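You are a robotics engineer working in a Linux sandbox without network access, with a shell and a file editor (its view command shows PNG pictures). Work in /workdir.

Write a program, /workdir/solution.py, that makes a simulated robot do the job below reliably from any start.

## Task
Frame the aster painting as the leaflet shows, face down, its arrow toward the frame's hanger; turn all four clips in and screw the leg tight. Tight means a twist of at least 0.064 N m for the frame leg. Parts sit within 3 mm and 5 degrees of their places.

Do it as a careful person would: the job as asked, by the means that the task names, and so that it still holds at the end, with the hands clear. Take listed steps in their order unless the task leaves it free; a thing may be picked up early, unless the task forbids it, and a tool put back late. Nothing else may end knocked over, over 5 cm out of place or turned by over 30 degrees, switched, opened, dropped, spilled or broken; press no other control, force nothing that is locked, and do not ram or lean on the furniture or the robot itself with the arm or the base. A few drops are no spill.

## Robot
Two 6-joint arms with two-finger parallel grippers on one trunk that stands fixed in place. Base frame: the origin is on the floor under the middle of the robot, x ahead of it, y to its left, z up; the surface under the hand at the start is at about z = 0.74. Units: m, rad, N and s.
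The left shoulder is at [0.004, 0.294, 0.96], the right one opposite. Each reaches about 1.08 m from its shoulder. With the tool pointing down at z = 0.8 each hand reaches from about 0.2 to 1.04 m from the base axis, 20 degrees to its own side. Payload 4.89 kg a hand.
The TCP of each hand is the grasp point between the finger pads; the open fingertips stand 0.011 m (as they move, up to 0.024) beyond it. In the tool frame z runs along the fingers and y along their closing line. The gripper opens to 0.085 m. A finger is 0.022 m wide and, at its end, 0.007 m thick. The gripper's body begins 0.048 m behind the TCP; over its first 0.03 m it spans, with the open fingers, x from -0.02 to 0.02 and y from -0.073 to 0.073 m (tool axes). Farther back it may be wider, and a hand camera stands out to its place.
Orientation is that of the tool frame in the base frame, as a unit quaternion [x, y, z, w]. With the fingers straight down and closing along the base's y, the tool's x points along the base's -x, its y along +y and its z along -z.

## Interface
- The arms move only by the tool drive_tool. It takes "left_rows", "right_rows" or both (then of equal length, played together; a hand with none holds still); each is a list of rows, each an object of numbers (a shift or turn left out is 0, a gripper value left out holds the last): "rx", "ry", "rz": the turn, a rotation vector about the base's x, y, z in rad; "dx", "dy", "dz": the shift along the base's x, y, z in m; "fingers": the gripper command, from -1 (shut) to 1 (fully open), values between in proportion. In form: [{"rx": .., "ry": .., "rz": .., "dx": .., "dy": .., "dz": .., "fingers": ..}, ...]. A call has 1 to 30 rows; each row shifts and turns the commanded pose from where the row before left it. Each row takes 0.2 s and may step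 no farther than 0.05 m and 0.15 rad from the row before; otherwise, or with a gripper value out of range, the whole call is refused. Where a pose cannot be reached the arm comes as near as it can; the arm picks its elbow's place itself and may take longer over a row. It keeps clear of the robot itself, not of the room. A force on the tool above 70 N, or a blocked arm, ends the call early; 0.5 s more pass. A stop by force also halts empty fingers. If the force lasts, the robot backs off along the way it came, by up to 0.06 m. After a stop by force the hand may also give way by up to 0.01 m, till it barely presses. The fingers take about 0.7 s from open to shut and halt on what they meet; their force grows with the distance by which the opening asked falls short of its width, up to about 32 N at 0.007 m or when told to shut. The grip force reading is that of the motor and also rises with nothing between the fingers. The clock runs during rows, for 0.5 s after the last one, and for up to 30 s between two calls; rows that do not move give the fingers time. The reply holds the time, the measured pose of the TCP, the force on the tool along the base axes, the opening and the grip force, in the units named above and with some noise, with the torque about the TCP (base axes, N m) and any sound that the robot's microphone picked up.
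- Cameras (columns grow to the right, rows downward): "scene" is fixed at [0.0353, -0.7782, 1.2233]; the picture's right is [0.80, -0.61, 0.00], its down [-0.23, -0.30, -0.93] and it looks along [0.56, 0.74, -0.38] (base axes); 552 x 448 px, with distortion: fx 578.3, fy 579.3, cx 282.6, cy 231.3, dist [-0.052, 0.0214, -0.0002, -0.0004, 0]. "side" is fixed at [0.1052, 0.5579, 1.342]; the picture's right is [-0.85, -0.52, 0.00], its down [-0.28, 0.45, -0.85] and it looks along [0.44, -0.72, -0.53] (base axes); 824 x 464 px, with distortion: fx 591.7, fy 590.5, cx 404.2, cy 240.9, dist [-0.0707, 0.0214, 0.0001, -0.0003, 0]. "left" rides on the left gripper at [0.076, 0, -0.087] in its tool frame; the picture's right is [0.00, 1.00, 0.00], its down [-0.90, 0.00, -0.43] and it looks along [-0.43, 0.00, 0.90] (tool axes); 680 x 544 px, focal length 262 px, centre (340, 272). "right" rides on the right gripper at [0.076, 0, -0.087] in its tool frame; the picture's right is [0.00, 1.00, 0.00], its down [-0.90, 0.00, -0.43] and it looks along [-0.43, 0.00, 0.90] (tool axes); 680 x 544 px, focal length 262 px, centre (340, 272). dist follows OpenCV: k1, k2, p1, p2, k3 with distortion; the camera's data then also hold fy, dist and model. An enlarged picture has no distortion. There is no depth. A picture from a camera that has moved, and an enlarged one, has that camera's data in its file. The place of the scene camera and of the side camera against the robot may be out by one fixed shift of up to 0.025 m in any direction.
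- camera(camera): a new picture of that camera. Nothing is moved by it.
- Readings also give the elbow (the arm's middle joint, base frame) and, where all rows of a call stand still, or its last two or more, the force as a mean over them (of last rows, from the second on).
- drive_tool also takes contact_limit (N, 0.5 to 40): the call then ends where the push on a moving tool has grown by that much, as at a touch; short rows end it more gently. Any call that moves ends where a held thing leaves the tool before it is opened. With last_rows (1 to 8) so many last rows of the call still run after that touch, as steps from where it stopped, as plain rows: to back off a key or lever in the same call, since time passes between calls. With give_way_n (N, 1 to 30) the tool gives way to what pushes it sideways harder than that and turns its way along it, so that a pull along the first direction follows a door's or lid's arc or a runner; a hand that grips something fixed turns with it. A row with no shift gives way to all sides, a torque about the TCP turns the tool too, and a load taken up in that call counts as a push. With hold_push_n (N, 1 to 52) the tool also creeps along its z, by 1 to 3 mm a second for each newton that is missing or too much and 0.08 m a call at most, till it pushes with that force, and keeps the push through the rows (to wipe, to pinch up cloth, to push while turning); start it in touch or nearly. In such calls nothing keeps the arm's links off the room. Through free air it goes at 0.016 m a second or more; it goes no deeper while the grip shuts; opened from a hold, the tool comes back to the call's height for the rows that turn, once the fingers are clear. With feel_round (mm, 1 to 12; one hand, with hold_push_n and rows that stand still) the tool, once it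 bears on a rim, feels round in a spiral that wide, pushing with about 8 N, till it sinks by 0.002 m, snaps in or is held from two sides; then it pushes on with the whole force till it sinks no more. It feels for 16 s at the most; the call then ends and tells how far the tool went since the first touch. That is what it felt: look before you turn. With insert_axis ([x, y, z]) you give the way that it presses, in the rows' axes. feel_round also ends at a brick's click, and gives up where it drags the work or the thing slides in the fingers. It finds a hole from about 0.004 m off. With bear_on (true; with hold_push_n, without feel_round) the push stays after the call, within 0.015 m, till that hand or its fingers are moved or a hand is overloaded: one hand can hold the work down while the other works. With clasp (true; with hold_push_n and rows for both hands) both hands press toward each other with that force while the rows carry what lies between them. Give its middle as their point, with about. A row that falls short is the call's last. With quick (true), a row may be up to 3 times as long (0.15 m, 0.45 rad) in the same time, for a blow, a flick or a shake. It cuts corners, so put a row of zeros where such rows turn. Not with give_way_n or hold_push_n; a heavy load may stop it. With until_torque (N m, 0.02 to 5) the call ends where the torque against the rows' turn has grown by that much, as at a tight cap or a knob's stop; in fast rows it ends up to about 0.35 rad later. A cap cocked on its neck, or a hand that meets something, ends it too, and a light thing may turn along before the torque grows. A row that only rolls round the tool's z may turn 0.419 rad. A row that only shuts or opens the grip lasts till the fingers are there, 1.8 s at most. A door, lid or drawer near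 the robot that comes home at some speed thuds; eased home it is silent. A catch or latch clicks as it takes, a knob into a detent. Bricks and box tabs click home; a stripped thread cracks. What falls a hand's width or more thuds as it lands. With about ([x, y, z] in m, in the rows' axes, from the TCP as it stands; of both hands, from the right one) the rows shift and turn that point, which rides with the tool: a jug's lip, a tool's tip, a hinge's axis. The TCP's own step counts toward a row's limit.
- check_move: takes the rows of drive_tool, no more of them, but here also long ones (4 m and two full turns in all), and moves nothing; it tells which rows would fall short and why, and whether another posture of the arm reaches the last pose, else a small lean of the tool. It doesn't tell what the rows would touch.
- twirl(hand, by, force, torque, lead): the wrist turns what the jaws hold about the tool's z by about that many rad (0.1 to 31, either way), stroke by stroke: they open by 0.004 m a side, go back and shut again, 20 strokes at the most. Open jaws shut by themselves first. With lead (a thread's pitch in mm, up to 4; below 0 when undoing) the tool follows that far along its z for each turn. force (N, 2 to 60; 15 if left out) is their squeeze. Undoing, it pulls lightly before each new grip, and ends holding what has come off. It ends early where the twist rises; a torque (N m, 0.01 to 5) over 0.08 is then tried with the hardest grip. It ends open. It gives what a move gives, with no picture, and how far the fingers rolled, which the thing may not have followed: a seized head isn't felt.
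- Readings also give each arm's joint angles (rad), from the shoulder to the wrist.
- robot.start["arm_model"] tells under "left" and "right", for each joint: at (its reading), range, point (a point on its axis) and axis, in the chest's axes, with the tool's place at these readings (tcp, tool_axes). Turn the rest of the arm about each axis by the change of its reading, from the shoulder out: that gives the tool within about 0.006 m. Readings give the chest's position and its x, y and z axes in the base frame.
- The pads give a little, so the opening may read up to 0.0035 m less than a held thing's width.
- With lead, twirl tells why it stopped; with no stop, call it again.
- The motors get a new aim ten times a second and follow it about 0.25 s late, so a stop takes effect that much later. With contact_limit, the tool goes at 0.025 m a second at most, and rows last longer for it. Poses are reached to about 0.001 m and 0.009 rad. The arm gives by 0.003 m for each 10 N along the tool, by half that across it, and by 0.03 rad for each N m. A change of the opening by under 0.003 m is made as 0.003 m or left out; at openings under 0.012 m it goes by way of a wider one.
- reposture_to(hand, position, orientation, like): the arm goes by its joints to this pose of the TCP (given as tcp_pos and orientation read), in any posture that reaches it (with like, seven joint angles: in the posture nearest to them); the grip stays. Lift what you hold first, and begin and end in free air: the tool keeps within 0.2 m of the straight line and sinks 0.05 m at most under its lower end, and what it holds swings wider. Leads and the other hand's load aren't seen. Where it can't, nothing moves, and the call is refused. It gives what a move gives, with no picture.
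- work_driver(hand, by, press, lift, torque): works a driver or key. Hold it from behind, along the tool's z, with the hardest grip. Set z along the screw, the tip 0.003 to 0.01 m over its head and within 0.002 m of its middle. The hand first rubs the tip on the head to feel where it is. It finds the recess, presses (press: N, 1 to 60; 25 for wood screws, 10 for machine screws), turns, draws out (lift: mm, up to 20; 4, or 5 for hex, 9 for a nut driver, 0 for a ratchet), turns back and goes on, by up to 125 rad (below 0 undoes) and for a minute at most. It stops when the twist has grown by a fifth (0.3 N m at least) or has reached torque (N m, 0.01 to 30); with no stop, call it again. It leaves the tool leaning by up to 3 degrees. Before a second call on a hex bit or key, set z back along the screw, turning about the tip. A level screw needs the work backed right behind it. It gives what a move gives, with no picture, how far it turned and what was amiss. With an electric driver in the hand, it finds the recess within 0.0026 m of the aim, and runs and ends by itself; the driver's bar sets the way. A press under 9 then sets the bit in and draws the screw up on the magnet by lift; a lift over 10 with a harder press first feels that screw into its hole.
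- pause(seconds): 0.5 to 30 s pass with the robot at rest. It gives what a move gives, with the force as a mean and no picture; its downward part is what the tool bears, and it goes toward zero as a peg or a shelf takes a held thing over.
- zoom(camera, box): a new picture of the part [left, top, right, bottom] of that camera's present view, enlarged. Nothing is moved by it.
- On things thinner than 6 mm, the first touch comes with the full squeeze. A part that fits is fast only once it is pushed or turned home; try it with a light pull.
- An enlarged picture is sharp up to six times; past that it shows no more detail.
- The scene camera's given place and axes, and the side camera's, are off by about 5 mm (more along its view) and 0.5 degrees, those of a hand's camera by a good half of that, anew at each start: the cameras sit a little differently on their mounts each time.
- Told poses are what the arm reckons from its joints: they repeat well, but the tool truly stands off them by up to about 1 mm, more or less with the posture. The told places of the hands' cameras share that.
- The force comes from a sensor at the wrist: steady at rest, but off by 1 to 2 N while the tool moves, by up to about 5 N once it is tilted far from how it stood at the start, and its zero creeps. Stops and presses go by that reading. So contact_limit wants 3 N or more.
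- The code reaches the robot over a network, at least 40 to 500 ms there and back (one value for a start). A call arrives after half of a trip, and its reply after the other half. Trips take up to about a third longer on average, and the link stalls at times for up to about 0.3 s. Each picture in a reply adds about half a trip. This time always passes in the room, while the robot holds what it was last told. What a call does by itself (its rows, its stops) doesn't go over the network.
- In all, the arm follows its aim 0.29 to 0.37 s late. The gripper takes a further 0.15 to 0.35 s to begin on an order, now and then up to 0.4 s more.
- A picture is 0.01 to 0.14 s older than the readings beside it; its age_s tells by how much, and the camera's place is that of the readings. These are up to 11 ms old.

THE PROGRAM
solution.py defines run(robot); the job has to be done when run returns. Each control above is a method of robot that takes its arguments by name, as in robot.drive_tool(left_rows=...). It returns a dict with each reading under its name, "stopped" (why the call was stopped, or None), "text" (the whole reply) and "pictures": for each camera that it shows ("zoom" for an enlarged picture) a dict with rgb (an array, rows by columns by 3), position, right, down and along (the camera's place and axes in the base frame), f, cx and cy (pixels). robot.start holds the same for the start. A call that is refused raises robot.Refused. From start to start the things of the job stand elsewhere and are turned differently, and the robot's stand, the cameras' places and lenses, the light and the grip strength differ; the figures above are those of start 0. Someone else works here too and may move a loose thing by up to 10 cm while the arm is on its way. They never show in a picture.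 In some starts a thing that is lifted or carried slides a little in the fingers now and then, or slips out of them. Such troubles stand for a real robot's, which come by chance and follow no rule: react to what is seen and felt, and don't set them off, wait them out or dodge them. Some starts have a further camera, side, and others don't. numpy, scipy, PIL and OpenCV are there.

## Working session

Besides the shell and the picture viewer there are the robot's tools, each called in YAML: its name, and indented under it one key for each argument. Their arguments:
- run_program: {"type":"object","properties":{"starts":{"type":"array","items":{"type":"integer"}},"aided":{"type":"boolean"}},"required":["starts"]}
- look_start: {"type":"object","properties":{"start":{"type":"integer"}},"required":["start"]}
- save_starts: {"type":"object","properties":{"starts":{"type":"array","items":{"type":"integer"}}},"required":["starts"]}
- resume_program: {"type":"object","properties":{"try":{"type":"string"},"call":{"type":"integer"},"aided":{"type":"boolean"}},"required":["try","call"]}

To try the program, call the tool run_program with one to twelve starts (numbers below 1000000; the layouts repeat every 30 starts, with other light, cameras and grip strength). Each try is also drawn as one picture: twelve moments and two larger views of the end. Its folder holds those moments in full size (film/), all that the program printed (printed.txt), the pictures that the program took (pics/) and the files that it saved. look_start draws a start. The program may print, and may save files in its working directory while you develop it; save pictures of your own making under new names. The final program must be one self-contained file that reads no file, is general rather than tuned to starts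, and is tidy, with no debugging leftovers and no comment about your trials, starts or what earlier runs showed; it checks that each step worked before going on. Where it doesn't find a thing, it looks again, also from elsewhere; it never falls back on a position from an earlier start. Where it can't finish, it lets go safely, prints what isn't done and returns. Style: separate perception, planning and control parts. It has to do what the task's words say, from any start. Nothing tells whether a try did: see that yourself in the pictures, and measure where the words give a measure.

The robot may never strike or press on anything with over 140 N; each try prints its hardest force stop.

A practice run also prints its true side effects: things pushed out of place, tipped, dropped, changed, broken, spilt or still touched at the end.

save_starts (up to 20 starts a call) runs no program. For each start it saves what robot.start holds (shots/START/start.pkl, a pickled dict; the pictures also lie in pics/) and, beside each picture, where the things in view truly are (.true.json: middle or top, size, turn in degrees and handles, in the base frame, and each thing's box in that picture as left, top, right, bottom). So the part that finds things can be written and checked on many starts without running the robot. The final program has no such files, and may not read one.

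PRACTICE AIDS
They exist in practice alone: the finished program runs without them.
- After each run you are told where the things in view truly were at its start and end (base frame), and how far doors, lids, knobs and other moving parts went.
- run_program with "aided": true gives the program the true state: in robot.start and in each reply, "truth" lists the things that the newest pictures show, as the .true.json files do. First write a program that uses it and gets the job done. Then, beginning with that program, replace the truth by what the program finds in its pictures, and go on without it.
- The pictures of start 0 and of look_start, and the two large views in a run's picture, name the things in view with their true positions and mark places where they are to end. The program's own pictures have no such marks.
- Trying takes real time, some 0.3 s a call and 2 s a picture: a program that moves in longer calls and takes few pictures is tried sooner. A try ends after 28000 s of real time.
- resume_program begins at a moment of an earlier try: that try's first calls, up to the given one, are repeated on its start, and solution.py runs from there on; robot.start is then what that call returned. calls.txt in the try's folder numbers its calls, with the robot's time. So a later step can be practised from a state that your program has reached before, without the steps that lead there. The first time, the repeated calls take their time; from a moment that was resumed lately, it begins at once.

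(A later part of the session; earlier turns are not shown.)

```bash
cd /workdir; cat src/00_head.py src/20_planning.py
```

```text
"""Frame the aster painting: lay in the four sheets, turn the clips in, screw the leg on.

The file has five parts: what is known of the kit and the gripper, perception,
planning, control, and the job that ties them together. Lengths are in metres,
angles in degrees unless a name says otherwise.
"""
from dataclasses import dataclass
from functools import partial

import cv2
import numpy as np
from scipy import ndimage
from scipy.optimize import least_squares
from scipy.spatial.transform import Rotation

# ---------------------------------------------------------------------------
# The kit, the gripper and basic geometry
# ---------------------------------------------------------------------------

X, Y, Z = np.eye(3)

BOARD_HEIGHT_GUESS = 0.748      # of the green drawing board; measured before the work begins
BOARD_COLOUR = np.array([116.0, 130.0, 100.0])

# The frame's own axes: x points away from the hanger, z = 0 is its rim.
FRAME_SIZE = np.array([0.142, 0.192])
FRAME_HEIGHT = 0.016
REBATE_SIZE = np.array([0.104, 0.154])
REBATE_DEPTH = 0.010

# A sheet's own axes are the frame's once it lies in it as the leaflet shows.
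SHEET_SIZE = np.array([0.102, 0.152])
THICKNESS = {"pane": 0.002, "mount": 0.002, "painting": 0.002, "backboard": 0.003}
STACK = tuple(THICKNESS)        # the leaflet's order, from the front of the frame to its back
SYMMETRIC = ("pane", "mount")   # these fit either way round
BOSS_RADIUS, BOSS_HEIGHT = 0.0085, 0.006

HOLDER_SIZE = np.array([0.0195, 0.07])      # the slotted blocks that the sheets stand in
BLOCK_SIZE = np.array([0.030, 0.030])       # the block that the leg stands on
STAND_HEIGHT = 0.012

SCREW_RADIUS = 0.003
FIN_REACH, FIN_HEIGHT = 0.014, 0.012        # a clip's grip: from its screw, over the rim
LEG_WIDTH, LEG_LENGTH, STUD_LENGTH = 0.015, 0.062, 0.005
LEG_PITCH = 0.8                             # mm a turn
LEG_TWIST = 0.12                            # N m; well over the 0.064 that counts as tight

FULL_OPENING = 0.085
CAMERA_IN_TOOL = np.array([0.076, 0.0, -0.087])


def turn(axis, degrees):
    return Rotation.from_rotvec(np.radians(degrees) * np.asarray(axis, float)).as_matrix()


def unit(vector):
    return vector / np.linalg.norm(vector, axis=-1, keepdims=True)


def sign(value):
    return 1.0 if value >= 0 else -1.0


def wrap(degrees, period=360.0):
    return (degrees + period / 2) % period - period / 2


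def heading(vector):
    return np.degrees(np.arctan2(vector[1], vector[0]))


def axes_from(x, z):
    """Right-handed axes with this z, and x as near to the given one as can be."""
    z = unit(np.asarray(z, float))
    y = unit(np.cross(z, x))
    return np.column_stack([np.cross(y, z), y, z])


def top_of(kind):
    """How high a sheet's upper face lies in the frame, over the rim."""
    return sum(THICKNESS[below] for below in STACK[:STACK.index(kind) + 1]) - REBATE_DEPTH


def fingertip(opening):
    """How far the fingertips stand beyond the TCP; they swing back as they open."""
    link, swing = 0.057, max(opening / 2 - 0.005, 0.0)
    return 0.0237 - link + np.sqrt(link ** 2 - swing ** 2)


@dataclass(frozen=True, eq=False)
class Pose:
    """A place and a set of axes (the columns)."""
    origin: np.ndarray
    axes: np.ndarray

    @staticmethod
    def level(origin, yaw=0.0):
        return Pose(np.asarray(origin, float), turn(Z, yaw))

    x = property(lambda self: self.axes[:, 0])
    y = property(lambda self: self.axes[:, 1])
    z = property(lambda self: self.axes[:, 2])

    def at(self, local):
        return self.origin + np.asarray(local, float) @ self.axes.T

    def local(self, points):
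        return (np.asarray(points, float) - self.origin) @ self.axes

    def moved_to(self, origin):
        return Pose(np.asarray(origin, float), self.axes)

    def shifted(self, shift):
        return self.moved_to(self.origin + shift)

    def turned(self, rotation, about=None):
        about = self.origin if about is None else about
        return Pose(about + rotation @ (self.origin - about), rotation @ self.axes)

    def carrying(self, other):
        """The pose that is `other` when told in this pose's axes."""
        return Pose(self.at(other.origin), self.axes @ other.axes)

    def relative(self, other):
        """`other` told in this pose's axes."""
        return Pose(self.local(other.origin), self.axes.T @ other.axes)

    def nudged(self, change):
        """Shifted and turned in its own axes by six numbers (m, rad)."""
        change = np.asarray(change, float)
        return self.carrying(Pose(change[:3], Rotation.from_rotvec(change[3:]).as_matrix()))

    def step_to(self, other):
        """The shift and the rotation vector (rad) that lead to another pose."""
        twist = Rotation.from_matrix(other.axes @ self.axes.T).as_rotvec()
        return other.origin - self.origin, twist


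# ---------------------------------------------------------------------------
# Planning: where the tool has to be
# ---------------------------------------------------------------------------

GRIP_DEPTH = 0.046          # how much of a sheet, or of the leg, lies between the fingers
LEAST_DEPTH = 0.020         # a sheet that has slid out further is gripped anew
GRIP_PLAY = 0.022           # how much wider than a thing the fingers open round it
BOSS_BERTH = 0.025          # how far beside its boss the backboard is gripped
ENTRY_YAW = 32              # a sheet enters the rebate askew, so that its ends clear the rim
LEAN = 60                   # the slope at which the fingers open to lower it
LOWERING_OPENING = 0.020
FIN_OPENING = 0.016         # of the fingers round a clip's fin
LEG_REACH = LEG_LENGTH + STUD_LENGTH + fingertip(LEG_WIDTH) - GRIP_DEPTH    # from TCP to stud tip
LOOK_HEIGHT = 0.22          # of the camera over the frame
HEADROOM = GRIP_DEPTH       # under a carried thing: it may slide that far and still be held
CLEAR_HEIGHT = 0.16         # of the TCP over the board: the fingers pass over all that stands

# Where a sheet's height in the frame is felt: two opposite corners, then the others.
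SEAT_PROBES = np.array([[1, 1, 0], [-1, -1, 0], [1, -1, 0], [-1, 1, 0]]) * [0.036, 0.058, 0]


def downward(camera_side):
    """Tool axes with the fingers straight down and the camera on this side."""
    return axes_from(camera_side, -Z)


def either_way(direction, preferred):
    return direction * sign(direction @ preferred)


def eye_at(eye, axes):
    """The tool's pose that puts its camera at the eye."""
    return Pose(eye - axes @ CAMERA_IN_TOOL, axes)


def over_frame(frame, camera_side, shift=(0.0, 0.0), height=LOOK_HEIGHT):
    """A pose from which the camera sees the whole rim, and none of the frame's outer walls."""
    return eye_at(frame.at([*shift, height]) + 0.03 * camera_side, downward(camera_side))


def calibration_tour(frame, easy):
    """Poses that show the frame with the camera turned, tilted, near and far."""
    along, across = either_way(frame.y, easy), either_way(frame.x, easy)
    tilted = turn(np.cross(Z, across), -20) @ downward(across)
    return [over_frame(frame, -along, (0.03, 0), 0.33),
            over_frame(frame, -along, (-0.04, 0)),
            eye_at(frame.at([0, 0, LOOK_HEIGHT]) + 0.02 * across, tilted),
            over_frame(frame, along, (-0.04, 0), 0.33),
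            over_frame(frame, along, (0.04, 0))]


def survey_tour(board, easy, stagger):
    """Poses that show one end of the board from before, above and behind what stands on it."""
    outward, before = either_way(board.y, easy), either_way(board.x, -X)
    end = board.origin + (0.24 + stagger) * outward + 0.31 * Z
    return [eye_at(end + 0.16 * before, downward(before)),
            eye_at(end + 0.01 * before, downward(outward)),
            eye_at(end - 0.13 * before, downward(outward))]


def facing_holder(holder, easy, from_behind=False):
    """A pose that shows a face of the sheet in a holder."""
    before, along = either_way(holder.x, -X), either_way(holder.y, easy)
    if from_behind:
        return eye_at(holder.origin - 0.08 * before + 0.02 * along + 0.29 * Z, downward(along))
    return eye_at(holder.origin + 0.09 * before + 0.28 * Z, downward(before))


def over_stand(stand, camera_side):
    return eye_at(stand.origin + 0.26 * Z, downward(camera_side))


def upright_in(holder, sheet, symmetric, frame):
    """A sheet's pose once the fingers have set it upright in its holder's slot.

    One that fits either way round is given the axes that spare the hand a half turn.
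    """
    x, z = sign(sheet.x[2]) * Z, either_way(holder.x, sheet.z)
    if symmetric:
        x, z = -Z, either_way(holder.x, frame.x)
    along = holder.local(sheet.origin)[1]
    return Pose(holder.at([0, along, SHEET_SIZE[0] / 2 - STAND_HEIGHT]), axes_from(x, z))


def sheet_grip(kind, sheet, camera_side, clips):
    """The tool's pose in a standing sheet's own axes: on its upper edge, from above."""
    top = sign(sheet.x[2])
    beside = 0.0
    if kind == "backboard":
        in_the_way = [clip.screw[1] for clip in clips if top * clip.screw[0] > REBATE_SIZE[0] / 2]
        beside = -sign(sum(in_the_way)) * BOSS_BERTH
    return Pose(np.array([top * (SHEET_SIZE[0] / 2 + fingertip(0) - GRIP_DEPTH), beside, 0]),
                axes_from(sign(camera_side @ sheet.y) * Y, -top * X))


class LayDown:
    """The tool's poses for laying a sheet, held by a long edge, into the rebate.

    The sheet is stood in the rebate, leant over with its foot against the wall, and
    let down on the lower finger like a lid.
    """

    def __init__(self, kind, grip, frame):
        self.grip, self.frame = grip, frame
        self.thickness = THICKNESS[kind]
        self.floor = top_of(kind) - self.thickness
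        self.ground = -FRAME_HEIGHT if kind == STACK[0] else self.floor     # under it when askew
        self.afloat = 0.7 * self.floor      # a foot at this height is between the walls, and free
        self.top = sign(grip.origin[0])

    @property
    def depth(self):
        return SHEET_SIZE[0] / 2 + fingertip(0) - abs(self.grip.origin[0])

    @property
    def reach(self):
        """From the TCP to the sheet's foot."""
        return SHEET_SIZE[0] / 2 + abs(self.grip.origin[0])

    def slide(self, by):
        """Take note that the sheet has slid this far out of the fingers."""
        self.grip = self.grip.shifted(self.top * by * X)

    def holding(self, foot, slope):
        axes = turn(Y, -self.top * slope)
        sheet = Pose(foot + self.top * SHEET_SIZE[0] / 2 * axes[:, 0], axes)
        return self.frame.carrying(sheet).carrying(self.grip)

    def upright(self, foot_height, yaw=0.0):
        return self.holding(foot_height * Z, 90).turned(turn(Z, yaw), self.frame.origin)

    def leaning_over(self):
        slope = np.radians(LEAN)
        to_wall = REBATE_SIZE[0] / 2 - self.thickness / 2 * np.sin(slope) - 0.0005
        return [self.holding([-self.top * to_wall * part, 0,
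                              self.floor + 0.001 + self.thickness / 2 * np.cos(slope) * part],
                             90 - (90 - LEAN) * part) for part in np.linspace(0.1, 1, 10)]

    def lowering(self):
        """With the fingers open: down the arc, a push toward the wall, and away."""
        held = self.frame.relative(self.holding(np.zeros(3), LEAN))
        pad_normal = turn(Y, -self.top * LEAN)[:, 2]

        def bearing(slope, depth):
            run = (REBATE_SIZE[0] / 2 - self.thickness * np.sin(slope)
                   - SHEET_SIZE[0] * np.cos(slope))
            edge = np.array([-self.top * run, held.origin[1],
                             self.floor + SHEET_SIZE[0] * np.sin(slope)])
            return self.frame.carrying(held.moved_to(
                edge + pad_normal * LOWERING_OPENING / 2
                - held.z * (fingertip(LOWERING_OPENING) - depth)))

        last_depth, lean = 0.011, np.radians(LEAN)
        edge_height = 0.003 + 0.007 * np.cos(lean) + last_depth * np.sin(lean)
        slopes = np.linspace(lean - 0.1, np.arcsin((edge_height - self.floor) / SHEET_SIZE[0]), 12)
        arc = [bearing(*step) for step in zip(slopes, np.linspace(self.depth, last_depth, 12))]
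        away = self.top * self.frame.x
        millimetres = (-2, -4, -5, -5, *range(-4, 18, 2))
        return arc + [arc[-1].shifted(0.001 * mm * away) for mm in millimetres]


def slide_off_rim(heights):
    """Where to press on a sheet that has these heights at the probes, and which way to push it."""
    slope = np.array(heights) @ np.sign(SEAT_PROBES) / 2
    uphill = np.sign(slope) * (np.abs(slope) > max(0.6 * np.abs(slope).max(), 0.001))
    return uphill * SEAT_PROBES[0], -max(0.004, 0.6 * max(heights)) * uphill


def clip_swing(frame, clip, easy):
    """The tool's poses that take a clip by its fin and swing it in."""
    screw = frame.at(clip.screw)
    pointing = frame.axes @ turn(Z, clip.pointing)[:, 0]
    camera_side = pointing * sign(turn(Z, clip.to_go / 2) @ pointing @ easy)
    grip = Pose(screw + FIN_REACH * pointing + (0.0045 + fingertip(0)) * Z, downward(camera_side))
    return [grip.turned(turn(Z, angle), screw) for angle in np.linspace(0, clip.to_go, 13)]


def holding_leg(stud_tip):
    return Pose(stud_tip + LEG_REACH * Z, downward(-X))


def carrying_height(start, end, standing, board):
    """How high a held thing's foot must pass between two places, over all that stands near by."""
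    way = np.linspace(start, end, 12)
    near = [height for place, size, height in standing
            if np.any(np.all(np.abs(place.local(way)[:, :2]) < size, -1))]
    return board.origin[2] + max(near, default=FRAME_HEIGHT + FIN_HEIGHT) + HEADROOM
```

```bash
cd /workdir; cat src/30_control.py
```

```text
# ---------------------------------------------------------------------------
# Control
# ---------------------------------------------------------------------------

class Failed(Exception):
    """A step can't be done."""


class Slipped(Exception):
    """The held thing has left the fingers."""


class Hand:
    """One arm with its gripper and camera."""

    def __init__(self, robot, name):
        self.robot, self.name = robot, name
        self.side = 1.0 if name == "left" else -1.0
        self.easy = unit(-X + 0.7 * self.side * Y)      # the camera's side with the wrist mid-range
        self.mount, self.gains = np.zeros(6), None      # of its camera
        self.board_height = BOARD_HEIGHT_GUESS          # as this arm feels it
        self.held_width = self.taken_at = None
        self.read(robot.start)

    def read(self, reply):
        self.reply = reply
        self.pose = Pose(np.array(self.reading("tcp_pos"), float),
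                         Rotation.from_quat(self.reading("orientation")).as_matrix())
        self.opening = self.reading("finger_gap")

    def reading(self, name):
        return self.reply[f"{self.name}_{name}"]

    def drive(self, rows, **options):
        """Play rows; returns why they were cut short, or None."""
        for first in range(0, len(rows), 30):
            batch = {f"{self.name}_rows": rows[first:first + 30]}
            self.read(self.robot.drive_tool(**batch, **options))
            stopped = self.reply["stopped"]
            gone = "held thing" in (stopped or "")
            if self.held_width and (gone or self.opening < self.held_width / 4):
                self.held_width = None
                raise Slipped("what it held has left the fingers")
            if stopped:
                return stopped
        return None

    def follow(self, poses, step=0.04, opening=None, **options):
        """Go through the poses in straight lines, at most `step` a row."""
        rows, here = [], self.pose
        for pose in poses:
            shift, twist = here.step_to(pose)
            count = int(max(np.linalg.norm(shift) / step, np.linalg.norm(twist) / 0.14)) + 1
            row = (np.append(shift, twist) / count).tolist()
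            rows += [dict(zip(("dx", "dy", "dz", "rx", "ry", "rz"), row)) for _ in range(count)]
            here = pose
        if opening is not None:
            rows[0]["fingers"] = 2 * opening / FULL_OPENING - 1
        return self.drive(rows + [{}], **options)

    def is_at(self, pose, tolerance):
        shift, twist = self.pose.step_to(pose)
        return np.linalg.norm(shift) < tolerance and np.linalg.norm(twist) < 0.01 + 8 * tolerance

    def move(self, pose, via=(), step=0.04, opening=None, tolerance=0.003):
        """Go to a pose through free air, and make sure of it."""
        for _ in range(3):
            stopped = self.follow([*via, pose], step, opening)
            if stopped and "held thing" not in stopped:
                raise Failed(f"the {self.name} hand was stopped: {stopped}")
            if self.is_at(pose, tolerance):
                return
            via = ()
        if not self.is_at(pose, max(tolerance, 0.003)):
            raise Failed(f"the {self.name} hand can't reach {pose.origin.round(3)}")

    def travel(self, pose, height, step=0.04, opening=None, tolerance=0.003):
        """Go to a pose, crossing no lower than this height and never winding the wrist round."""
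        rest = downward(self.easy)
        ends = [Rotation.from_matrix(p.axes @ rest.T).as_rotvec() for p in (self.pose, pose)]
        start, end = (p.origin + max(height - p.origin[2], 0) * Z for p in (self.pose, pose))
        via = [Pose(start + (end - start) * part,
                    Rotation.from_rotvec(ends[0] + (ends[1] - ends[0]) * part).as_matrix() @ rest)
               for part in (0.0, 0.5, 1.0)]
        self.move(pose, via, step, opening, tolerance)

    def feel(self, pose, step=0.0015, force=4):
        """Go slowly toward a pose; tells whether something firm was met on the way."""
        for _ in range(5):
            before = self.pose
            if self.follow([pose], step, contact_limit=force) is None:
                return False
            if self.is_at(before, 0.0008):
                break
            step = min(step, 0.001)
        return True

    def height_under(self, point, camera_side, lowest, highest):
        """The height of what lies under a point, felt with the shut fingertips, or None."""
        def tips_at(height):
            return Pose(np.append(point[:2], height + fingertip(0)), downward(camera_side))

        self.travel(tips_at(highest), highest + fingertip(0) + 0.01, opening=0.0)
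        if not self.feel(tips_at(lowest)):
            return None
        return self.pose.origin[2] - fingertip(0)

    def drag(self, poses, step=0.004):
        """Press on what the fingertips touch, and take it along."""
        self.follow([self.pose] * 4 + list(poses), step, hold_push_n=4)

    def rise(self, by, step=0.04):
        self.move(self.pose.shifted(by * Z), step=step)

    def open(self, opening):
        self.held_width = None
        self.drive([{"fingers": 2 * opening / FULL_OPENING - 1}])

    def grip(self, width):
        """Shut the fingers; tells whether they hold something about that wide."""
        self.open(0.0)
        if not width / 4 < self.opening < width + 0.003:
            return False
        self.held_width, self.taken_at = self.opening, self.pose
        return True

    def grip_deeper(self, by):
        """Let a standing sheet lean between the fingers, and take it again further down."""
        width, taken_at = self.held_width, self.taken_at
        self.open(width + 0.012)
        self.follow([self.pose.shifted(by * self.pose.z)], step=0.005)
        if not self.grip(width):
            raise Slipped("the sheet is not between the fingers")
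        self.taken_at = taken_at

    def look(self):
        picture = self.robot.camera(camera=self.name)["pictures"][self.name]
        view = partial(View, picture, self.pose, self.opening, self.mount)
        if self.gains is None:
            self.gains = board_gains(view(np.ones(3)))
        return view(self.gains)

    def screw_in(self, torque, lead):
        """Turn what is between the fingers by up to six turns; tells whether it took the torque."""
        self.held_width = None
        for _ in range(3):
            self.read(self.robot.twirl(hand=self.name, by=4 * np.pi, force=15, lead=lead,
                                       torque=torque))
            if "torque asked for" in self.reply["text"]:
                return True
        return False

    def turn_on(self, degrees):
        """Grip and turn on slowly about the tool's z; at a firm stop the fingers slip."""
        self.open(0.0)
        angles = np.linspace(0, degrees, 8)
        self.follow([self.pose.turned(turn(self.pose.z, angle)) for angle in angles])
```

```bash
cd /workdir; cat src/40_job.py
```

```text
# ---------------------------------------------------------------------------
# The job
# ---------------------------------------------------------------------------

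class Job:
    def __init__(self, robot):
        self.robot = robot
        self.hands = [Hand(robot, "left"), Hand(robot, "right")]
        self.board = Pose.level([0.42, 0, BOARD_HEIGHT_GUESS])
        self.frame = None
        self.holders = {}       # the holder of each sheet that still stands
        self.block = None       # the leg's
        self.active = None

    # --- getting about

    def hand_for(self, point):
        """The hand on that side of the board, with the other one out of its way."""
        return self.take_turn(self.hands[0] if self.board.local(point)[1] > 0 else self.hands[1])

    def take_turn(self, hand):
        """Hand the work over; each arm reckons heights a little differently."""
        if self.active not in (None, hand):
            self.park(self.active)
        self.active = hand
        lift = (hand.board_height - self.board.origin[2]) * Z
        self.board, self.frame = self.board.shifted(lift), self.frame.shifted(lift)
        return hand

    def go(self, hand, pose, **options):
        hand.travel(pose, self.board.origin[2] + CLEAR_HEIGHT, **options)

    def look_from(self, hand, pose):
        self.go(hand, pose, opening=FULL_OPENING, tolerance=0.02)
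        return hand.look()

    def park(self, hand):
        aside = self.board.origin + [0, 0.35 * hand.side, 0.3]
        self.go(hand, Pose(aside, downward(-X)), tolerance=0.05)

    def carry(self, hand, pose, reach, leaving):
        """Bring the held thing, whose foot is `reach` below the TCP, from its stand to a pose."""
        standing = [(holder, (0.04, SHEET_SIZE[1] + 0.005), SHEET_SIZE[0])
                    for holder in self.holders.values() if holder is not leaving]
        if self.block not in (None, leaving):
            standing.append((self.block, (0.05, 0.1), STAND_HEIGHT + LEG_LENGTH))
        height = carrying_height(hand.pose.origin, pose.origin, standing, self.board)
        hand.travel(pose, height + reach, step=0.025, tolerance=0.001)

    def pick(self, hand, pose, width):
        """Grip a standing thing from above and draw it off its stand; tells whether that worked."""
        above = pose.shifted((GRIP_DEPTH + 0.008) * Z)
        self.go(hand, above, opening=width + GRIP_PLAY, tolerance=0.001)
        if not hand.feel(pose, step=0.005) and hand.grip(width):
            hand.rise(STAND_HEIGHT + 0.008, step=0.008)
            return True
        hand.open(width + GRIP_PLAY)
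        hand.rise(GRIP_DEPTH + 0.01)
        return False

    def put_back(self, hand):
        """Set down what the hand still holds where it was taken from."""
        if hand.held_width:
            above = hand.taken_at.shifted(0.04 * Z)
            hand.travel(above, self.board.origin[2] + 0.25, tolerance=0.001)
            hand.feel(hand.taken_at)
            hand.open(hand.held_width + GRIP_PLAY)
            hand.rise(0.04)

    # --- finding things

    def find_frame(self):
        """Look over the table with both hands, from several places if need be."""
        views = []
        for ahead, aside in ((0.42, 0.25), (0.52, 0.2), (0.36, 0.4)):
            for hand in self.hands:
                hand.travel(Pose(np.array([ahead, aside * hand.side, 1.08]), downward(-X)), 1.08,
                            opening=FULL_OPENING, tolerance=0.05)
                views.append(hand.look())
            self.frame = spot_frame(views, BOARD_HEIGHT_GUESS + FRAME_HEIGHT)
            board = spot_board(views, BOARD_HEIGHT_GUESS)
            if self.frame and board:
                self.board = board
                return
        raise Failed("the frame is not to be seen")

    def calibrate(self, hand):
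        """Learn how the hand's camera sits, and the board's height, from the frame."""
        for _ in range(3):
            views = [self.look_from(hand, pose) for pose in calibration_tour(self.frame, hand.easy)]
            seen = calibrate(views, self.frame, height_known=False)
            if seen is None:
                self.search_frame(hand)
                continue
            guess = seen[1].origin[2] - FRAME_HEIGHT
            felt = hand.height_under(seen[1].origin, either_way(seen[1].y, hand.easy),
                                     guess - 0.008, guess + 0.008)
            if felt is None:
                continue
            seen = calibrate(views, seen[1].shifted((felt - guess) * Z), height_known=True)
            frame = seen and facing_from_hanger(views[-1].remounted(seen[0]), seen[1])
            if frame:
                hand.mount, hand.board_height, self.frame = seen[0], felt, frame
                self.board = self.board.moved_to([*self.board.origin[:2], felt])
                return
        raise Failed(f"the {hand.name} camera can't make out the frame")

    def search_frame(self, hand):
        """Find the frame anew, as someone may have moved it."""
        for aside in (0.0, 0.1, -0.1):
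            lookout = Pose(self.board.at([0, aside, 0.3]), downward(-X))
            hand.travel(lookout, lookout.origin[2], tolerance=0.02)
            found = spot_frame([hand.look()], self.frame.origin[2])
            if found:
                self.frame = found if found.x @ self.frame.x > 0 else found.turned(turn(Z, 180))
                return
        raise Failed("the frame is not to be seen any more")

    def see_frame(self, hand, go_over):
        """Measure the frame from where `go_over` takes the hand; returns the view."""
        for _ in range(4):
            go_over()
            view = hand.look()
            frame = fit_wooden_top(view, self.frame, FRAME_SIZE)
            if frame:
                self.frame = frame
                return view
            self.search_frame(hand)
        raise Failed("the frame can't be measured")

    def view_frame(self, hand, quarter_turns=0):
        def go_over():
            along = either_way(self.frame.y, hand.easy)
            side = turn(Z, 90 * quarter_turns * hand.side) @ along
            self.go(hand, over_frame(self.frame, side), opening=FULL_OPENING)

        return self.see_frame(hand, go_over)

    def see_clips(self, hand):
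        """The frame's clips; those that don't show from one side are looked for from others."""
        clips = {}
        for quarter_turns in range(3):
            for clip in find_clips(self.view_frame(hand, quarter_turns), self.frame):
                clips.setdefault(round(clip.inward), clip)
            if len(clips) == 4:
                break
        return list(clips.values())

    def see_boss(self, hand):
        """The middle of the boss's top, in the frame's axes."""
        for quarter_turns in range(3):
            boss = find_boss(self.view_frame(hand, quarter_turns), self.frame)
            if boss is not None:
                return self.frame.local(boss)
        raise Failed("the boss is not to be seen")

    def inspect(self, hand, holder):
        """What stands in a holder, and its own pose there; (None, None) if nothing does."""
        for from_behind in (False, True):
            view = self.look_from(hand, facing_holder(holder, hand.easy, from_behind))
            face = fit_standing(view, holder)
            kind, sheet = read_face(view, face) if face else (None, None)
            if sheet:
                return kind, sheet
        return None, None

    def survey(self):
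        """Find the sheets in their holders and the leg's block."""
        for stagger in (0.0, 0.05, -0.03):
            views = []
            for hand in self.hands[::-1]:
                self.take_turn(hand)
                views += [self.look_from(hand, pose)
                          for pose in survey_tour(self.board, hand.easy, stagger)]
            holders, blocks = find_stands(views, self.board, self.frame)
            if len(holders) >= len(STACK) and blocks:
                break
        self.block = blocks[0] if blocks else None
        self.holders = {}
        for holder in sorted(holders, key=lambda holder: -holder.origin[1]):
            kind, _ = self.inspect(self.hand_for(holder.origin), holder)
            if kind:
                self.holders[kind] = holder

    def measure_stand(self, hand, stand, size, camera_side):
        view = self.look_from(hand, over_stand(stand, camera_side))
        return fit_wooden_top(view, stand, size, (0.005, 0.002, 0.001), least=0.3) or stand

    # --- the sheets

    def lay_in(self, kind):
        for _ in range(5):
            try:
                taken = self.take_standing(kind)
                if taken is None:
                    self.survey()
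                    continue
                hand, grip = taken
                self.lay_down(hand, kind, grip)
                self.settle(hand, kind)
                self.check_face(hand, kind)
                return
            except Slipped:
                print(f"The {kind} has slipped.")
        raise Failed(f"the {kind} can't be brought into the frame")

    def take_standing(self, kind):
        """Draw a sheet out of its holder; returns the hand and its pose in the sheet's axes."""
        if kind not in self.holders:
            return None
        hand = self.hand_for(self.holders[kind].origin)
        clips = self.see_clips(hand) if kind == "backboard" else []
        camera_side = either_way(self.holders[kind].y, hand.easy)
        holder = self.measure_stand(hand, self.holders[kind], HOLDER_SIZE, camera_side)
        found, sheet = self.inspect(hand, holder)
        if found != kind:
            return None
        sheet = upright_in(holder, sheet, symmetric=kind in SYMMETRIC, frame=self.frame)
        grip = sheet_grip(kind, sheet, camera_side, clips)
        return (hand, grip) if self.pick(hand, sheet.carrying(grip), THICKNESS[kind]) else None

    def lay_down(self, hand, kind, grip):
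        plan = LayDown(kind, grip, self.frame)
        if not any(self.stand_in_frame(hand, kind, plan) for _ in range(3)):
            raise Failed(f"the {kind} doesn't go into the frame")
        hand.follow([plan.upright(plan.afloat), *plan.leaning_over()])
        hand.open(LOWERING_OPENING)
        way = plan.lowering()
        if hand.follow(way):
            hand.follow(way[-1:], step=0.003)
        self.holders.pop(kind, None)
        hand.rise(0.04)

    def stand_in_frame(self, hand, kind, plan):
        """Stand the held sheet in the rebate, and learn by that just how it lies in the fingers."""
        def go_over():
            plan.frame = self.frame
            above = plan.upright(FIN_HEIGHT + HEADROOM, yaw)
            self.carry(hand, above, plan.reach, self.holders.get(kind))

        yaw = ENTRY_YAW * sign(np.cross(plan.upright(0).x, hand.easy)[2])
        self.see_frame(hand, go_over)
        go_over()

        # Pressed on its foot, a sheet that has turned in the fingers comes square again.
        stands = hand.feel(plan.upright(plan.ground - 0.006, yaw), force=7)
        if not (stands and self.frame_is_there(hand)):
            return False
        plan.frame = self.frame
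        plan.slide(hand.pose.origin[2] - plan.upright(plan.ground).origin[2])
        if plan.depth < LEAST_DEPTH:
            hand.grip_deeper(GRIP_DEPTH - plan.depth)
            plan.slide(plan.depth - GRIP_DEPTH)
        hand.follow([hand.pose.shifted((plan.afloat - plan.ground) * Z)], step=0.004)
        hand.follow([plan.upright(plan.afloat, part * yaw) for part in np.linspace(1, 0, 12)])

        # The frame gives way when pushed: afterwards the sheet's end lies against its wall.
        push = -sign(self.board.local(self.frame.origin)[1])
        hand.follow([plan.upright(plan.afloat).shifted(0.003 * push * self.frame.y)], step=0.001)
        if not self.frame_is_there(hand):
            return False
        beside = self.frame.local(hand.pose.origin)[1] - push * (REBATE_SIZE - SHEET_SIZE)[1] / 2
        plan.frame, plan.grip = self.frame, plan.grip.moved_to([plan.grip.origin[0], beside, 0])
        return True

    def frame_is_there(self, hand):
        frame = fit_wooden_top(hand.look(), self.frame, FRAME_SIZE)
        self.frame = frame or self.frame
        return frame is not None

    def settle(self, hand, kind):
        """Feel whether a sheet lies flat in the rebate, and slide it off the rim if it doesn't."""
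        level = self.frame.origin[2] + top_of(kind)

        def excess(probe):
            height = hand.height_under(self.frame.at(probe), either_way(self.frame.y, hand.easy),
                                       level - 0.006, level + 0.025)
            return -0.006 if height is None else height - level

        for _ in range(7):
            self.view_frame(hand)
            heights = [excess(probe) for probe in SEAT_PROBES[:2]]
            if np.abs(heights).max() < 0.0013:
                return
            heights += [excess(probe) for probe in SEAT_PROBES[2:]]
            if max(heights) < -0.0013:
                raise Slipped(f"the {kind} is not in the frame")
            spot, shift = slide_off_rim(heights)
            if shift.any():
                excess(spot)
                hand.drag([hand.pose.shifted(self.frame.axes @ shift)], step=0.001)
                hand.rise(0.02)
        raise Failed(f"the {kind} doesn't lie flat in the frame")

    def check_face(self, hand, kind):
        """See that a sheet which has a right way round lies so."""
        if kind in SYMMETRIC:
            return
        for quarter_turns in range(3):
            view = self.view_frame(hand, quarter_turns)
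            found, sheet = read_face(view, self.frame.shifted(top_of(kind) * Z))
            if found == kind and sheet and np.allclose(sheet.axes, self.frame.axes, atol=0.1):
                return
        raise Failed(f"the {kind} doesn't lie the right way round")

    # --- the clips

    def turn_clips(self):
        hand = self.active
        for _ in range(10):
            clips = self.see_clips(hand)
            out = [clip for clip in clips if abs(clip.to_go) > 3.5]
            if not out and len(clips) == 4:
                return
            if out:
                self.turn_clip(hand, max(out, key=lambda clip: abs(clip.to_go)))
        raise Failed("not all four clips are turned in")

    def turn_clip(self, hand, clip):
        swing = clip_swing(self.frame, clip, hand.easy)
        above = swing[0].shifted(0.015 * Z)
        hand.travel(above, above.origin[2] + 0.025, opening=FIN_OPENING, tolerance=0.001)
        if not hand.feel(swing[0], step=0.004):
            hand.open(0.0)
            hand.follow(swing[1:])
            hand.open(FIN_OPENING)
        hand.rise(0.03)

    # --- the leg

    def fit_leg(self):
        for _ in range(5):
            if self.block is None:
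                self.survey()
                continue
            hand = self.hand_for(self.block.origin)
            boss = self.see_boss(hand)
            try:
                if not self.take_leg(hand):
                    self.block = None
                    continue
                if not any(self.enter_stud(hand, boss) for _ in range(3)):
                    raise Failed("the leg's stud doesn't find the boss's hole")
            except Slipped:
                print("The leg has slipped.")
                continue
            return self.tighten(hand, self.frame.at(boss)[2])
        raise Failed("the leg can't be brought to the frame")

    def take_leg(self, hand):
        block = self.measure_stand(hand, self.block, BLOCK_SIZE, -X)
        return self.pick(hand, holding_leg(block.origin - STUD_LENGTH * Z), LEG_WIDTH)

    def enter_stud(self, hand, boss):
        """Set the stud into the boss's hole; a touch on the backboard is the gauge of its depth."""
        def beside(height):
            return holding_leg(self.frame.at([0, 0, boss[2] + height]))

        def sunk():
            return 0.0013 < on_boss.origin[2] - hand.pose.origin[2] < 0.004

        def go_over():
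            self.carry(hand, beside(HEADROOM + 0.01), LEG_REACH, self.block)

        self.see_frame(hand, go_over)
        if not hand.feel(beside(-BOSS_HEIGHT - 0.006), step=0.002):
            return False
        on_boss = hand.pose.moved_to([*self.frame.at(boss)[:2], hand.pose.origin[2] + BOSS_HEIGHT])
        above = on_boss.shifted(0.003 * Z)
        hand.travel(above, above.origin[2] + 0.001, step=0.01, tolerance=0.0007)
        if hand.feel(on_boss.shifted(-0.005 * Z), step=0.001) and not sunk():
            hand.drive([{}] * 5, hold_push_n=6, feel_round=3)
        return sunk()

    def tighten(self, hand, boss_height):
        """Screw the leg in till it takes the twist, and feel whether it is down on the boss."""
        home = boss_height + LEG_LENGTH
        for _ in range(3):
            tight = hand.screw_in(LEG_TWIST, LEG_PITCH)
            hand.turn_on(14)
            axis = hand.pose.origin
            hand.open(LEG_WIDTH + GRIP_PLAY)
            hand.rise(GRIP_DEPTH + 0.01)
            top = hand.height_under(axis, -X, home - 0.008, home + 0.008)
            hand.rise(0.01)
            if top is None:
                break
            if tight and top < home + 0.0012:
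                print(f"The leg has taken a twist of {LEG_TWIST} N m.")
                return
            hand.open(LEG_WIDTH + GRIP_PLAY)
            hand.feel(holding_leg(np.append(axis[:2], top - LEG_LENGTH - STUD_LENGTH)), step=0.004)
        raise Failed("the leg doesn't get tight")

    # --- all of it

    def prepare(self):
        self.find_frame()
        for hand in self.hands:
            self.park(hand)
        for hand in self.hands:
            self.calibrate(self.take_turn(hand))
        self.survey()

    def withdraw(self):
        for hand in self.hands:
            for move in (self.put_back, self.park):
                try:
                    move(hand)
                except (Failed, Slipped, self.robot.Refused) as trouble:
                    print(f"The {hand.name} hand can't withdraw: {trouble}.")

    def work(self):
        steps = [("finding the parts", self.prepare)]
        steps += [(f"laying in the {kind}", partial(self.lay_in, kind)) for kind in STACK]
        steps += [("turning the clips in", self.turn_clips), ("screwing the leg on", self.fit_leg)]
        for number, (_, step) in enumerate(steps):
            try:
                step()
            except Exception as trouble:    # whatever it is, the hands still have to let go
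                left = ", ".join(name for name, _ in steps[number:])
                print(f"Stopped: {trouble}. Not done: {left}.")
                break
        else:
            print("The painting is framed, the clips are turned in and the leg is tight.")
        self.withdraw()


def run(robot):
    Job(robot).work()
```

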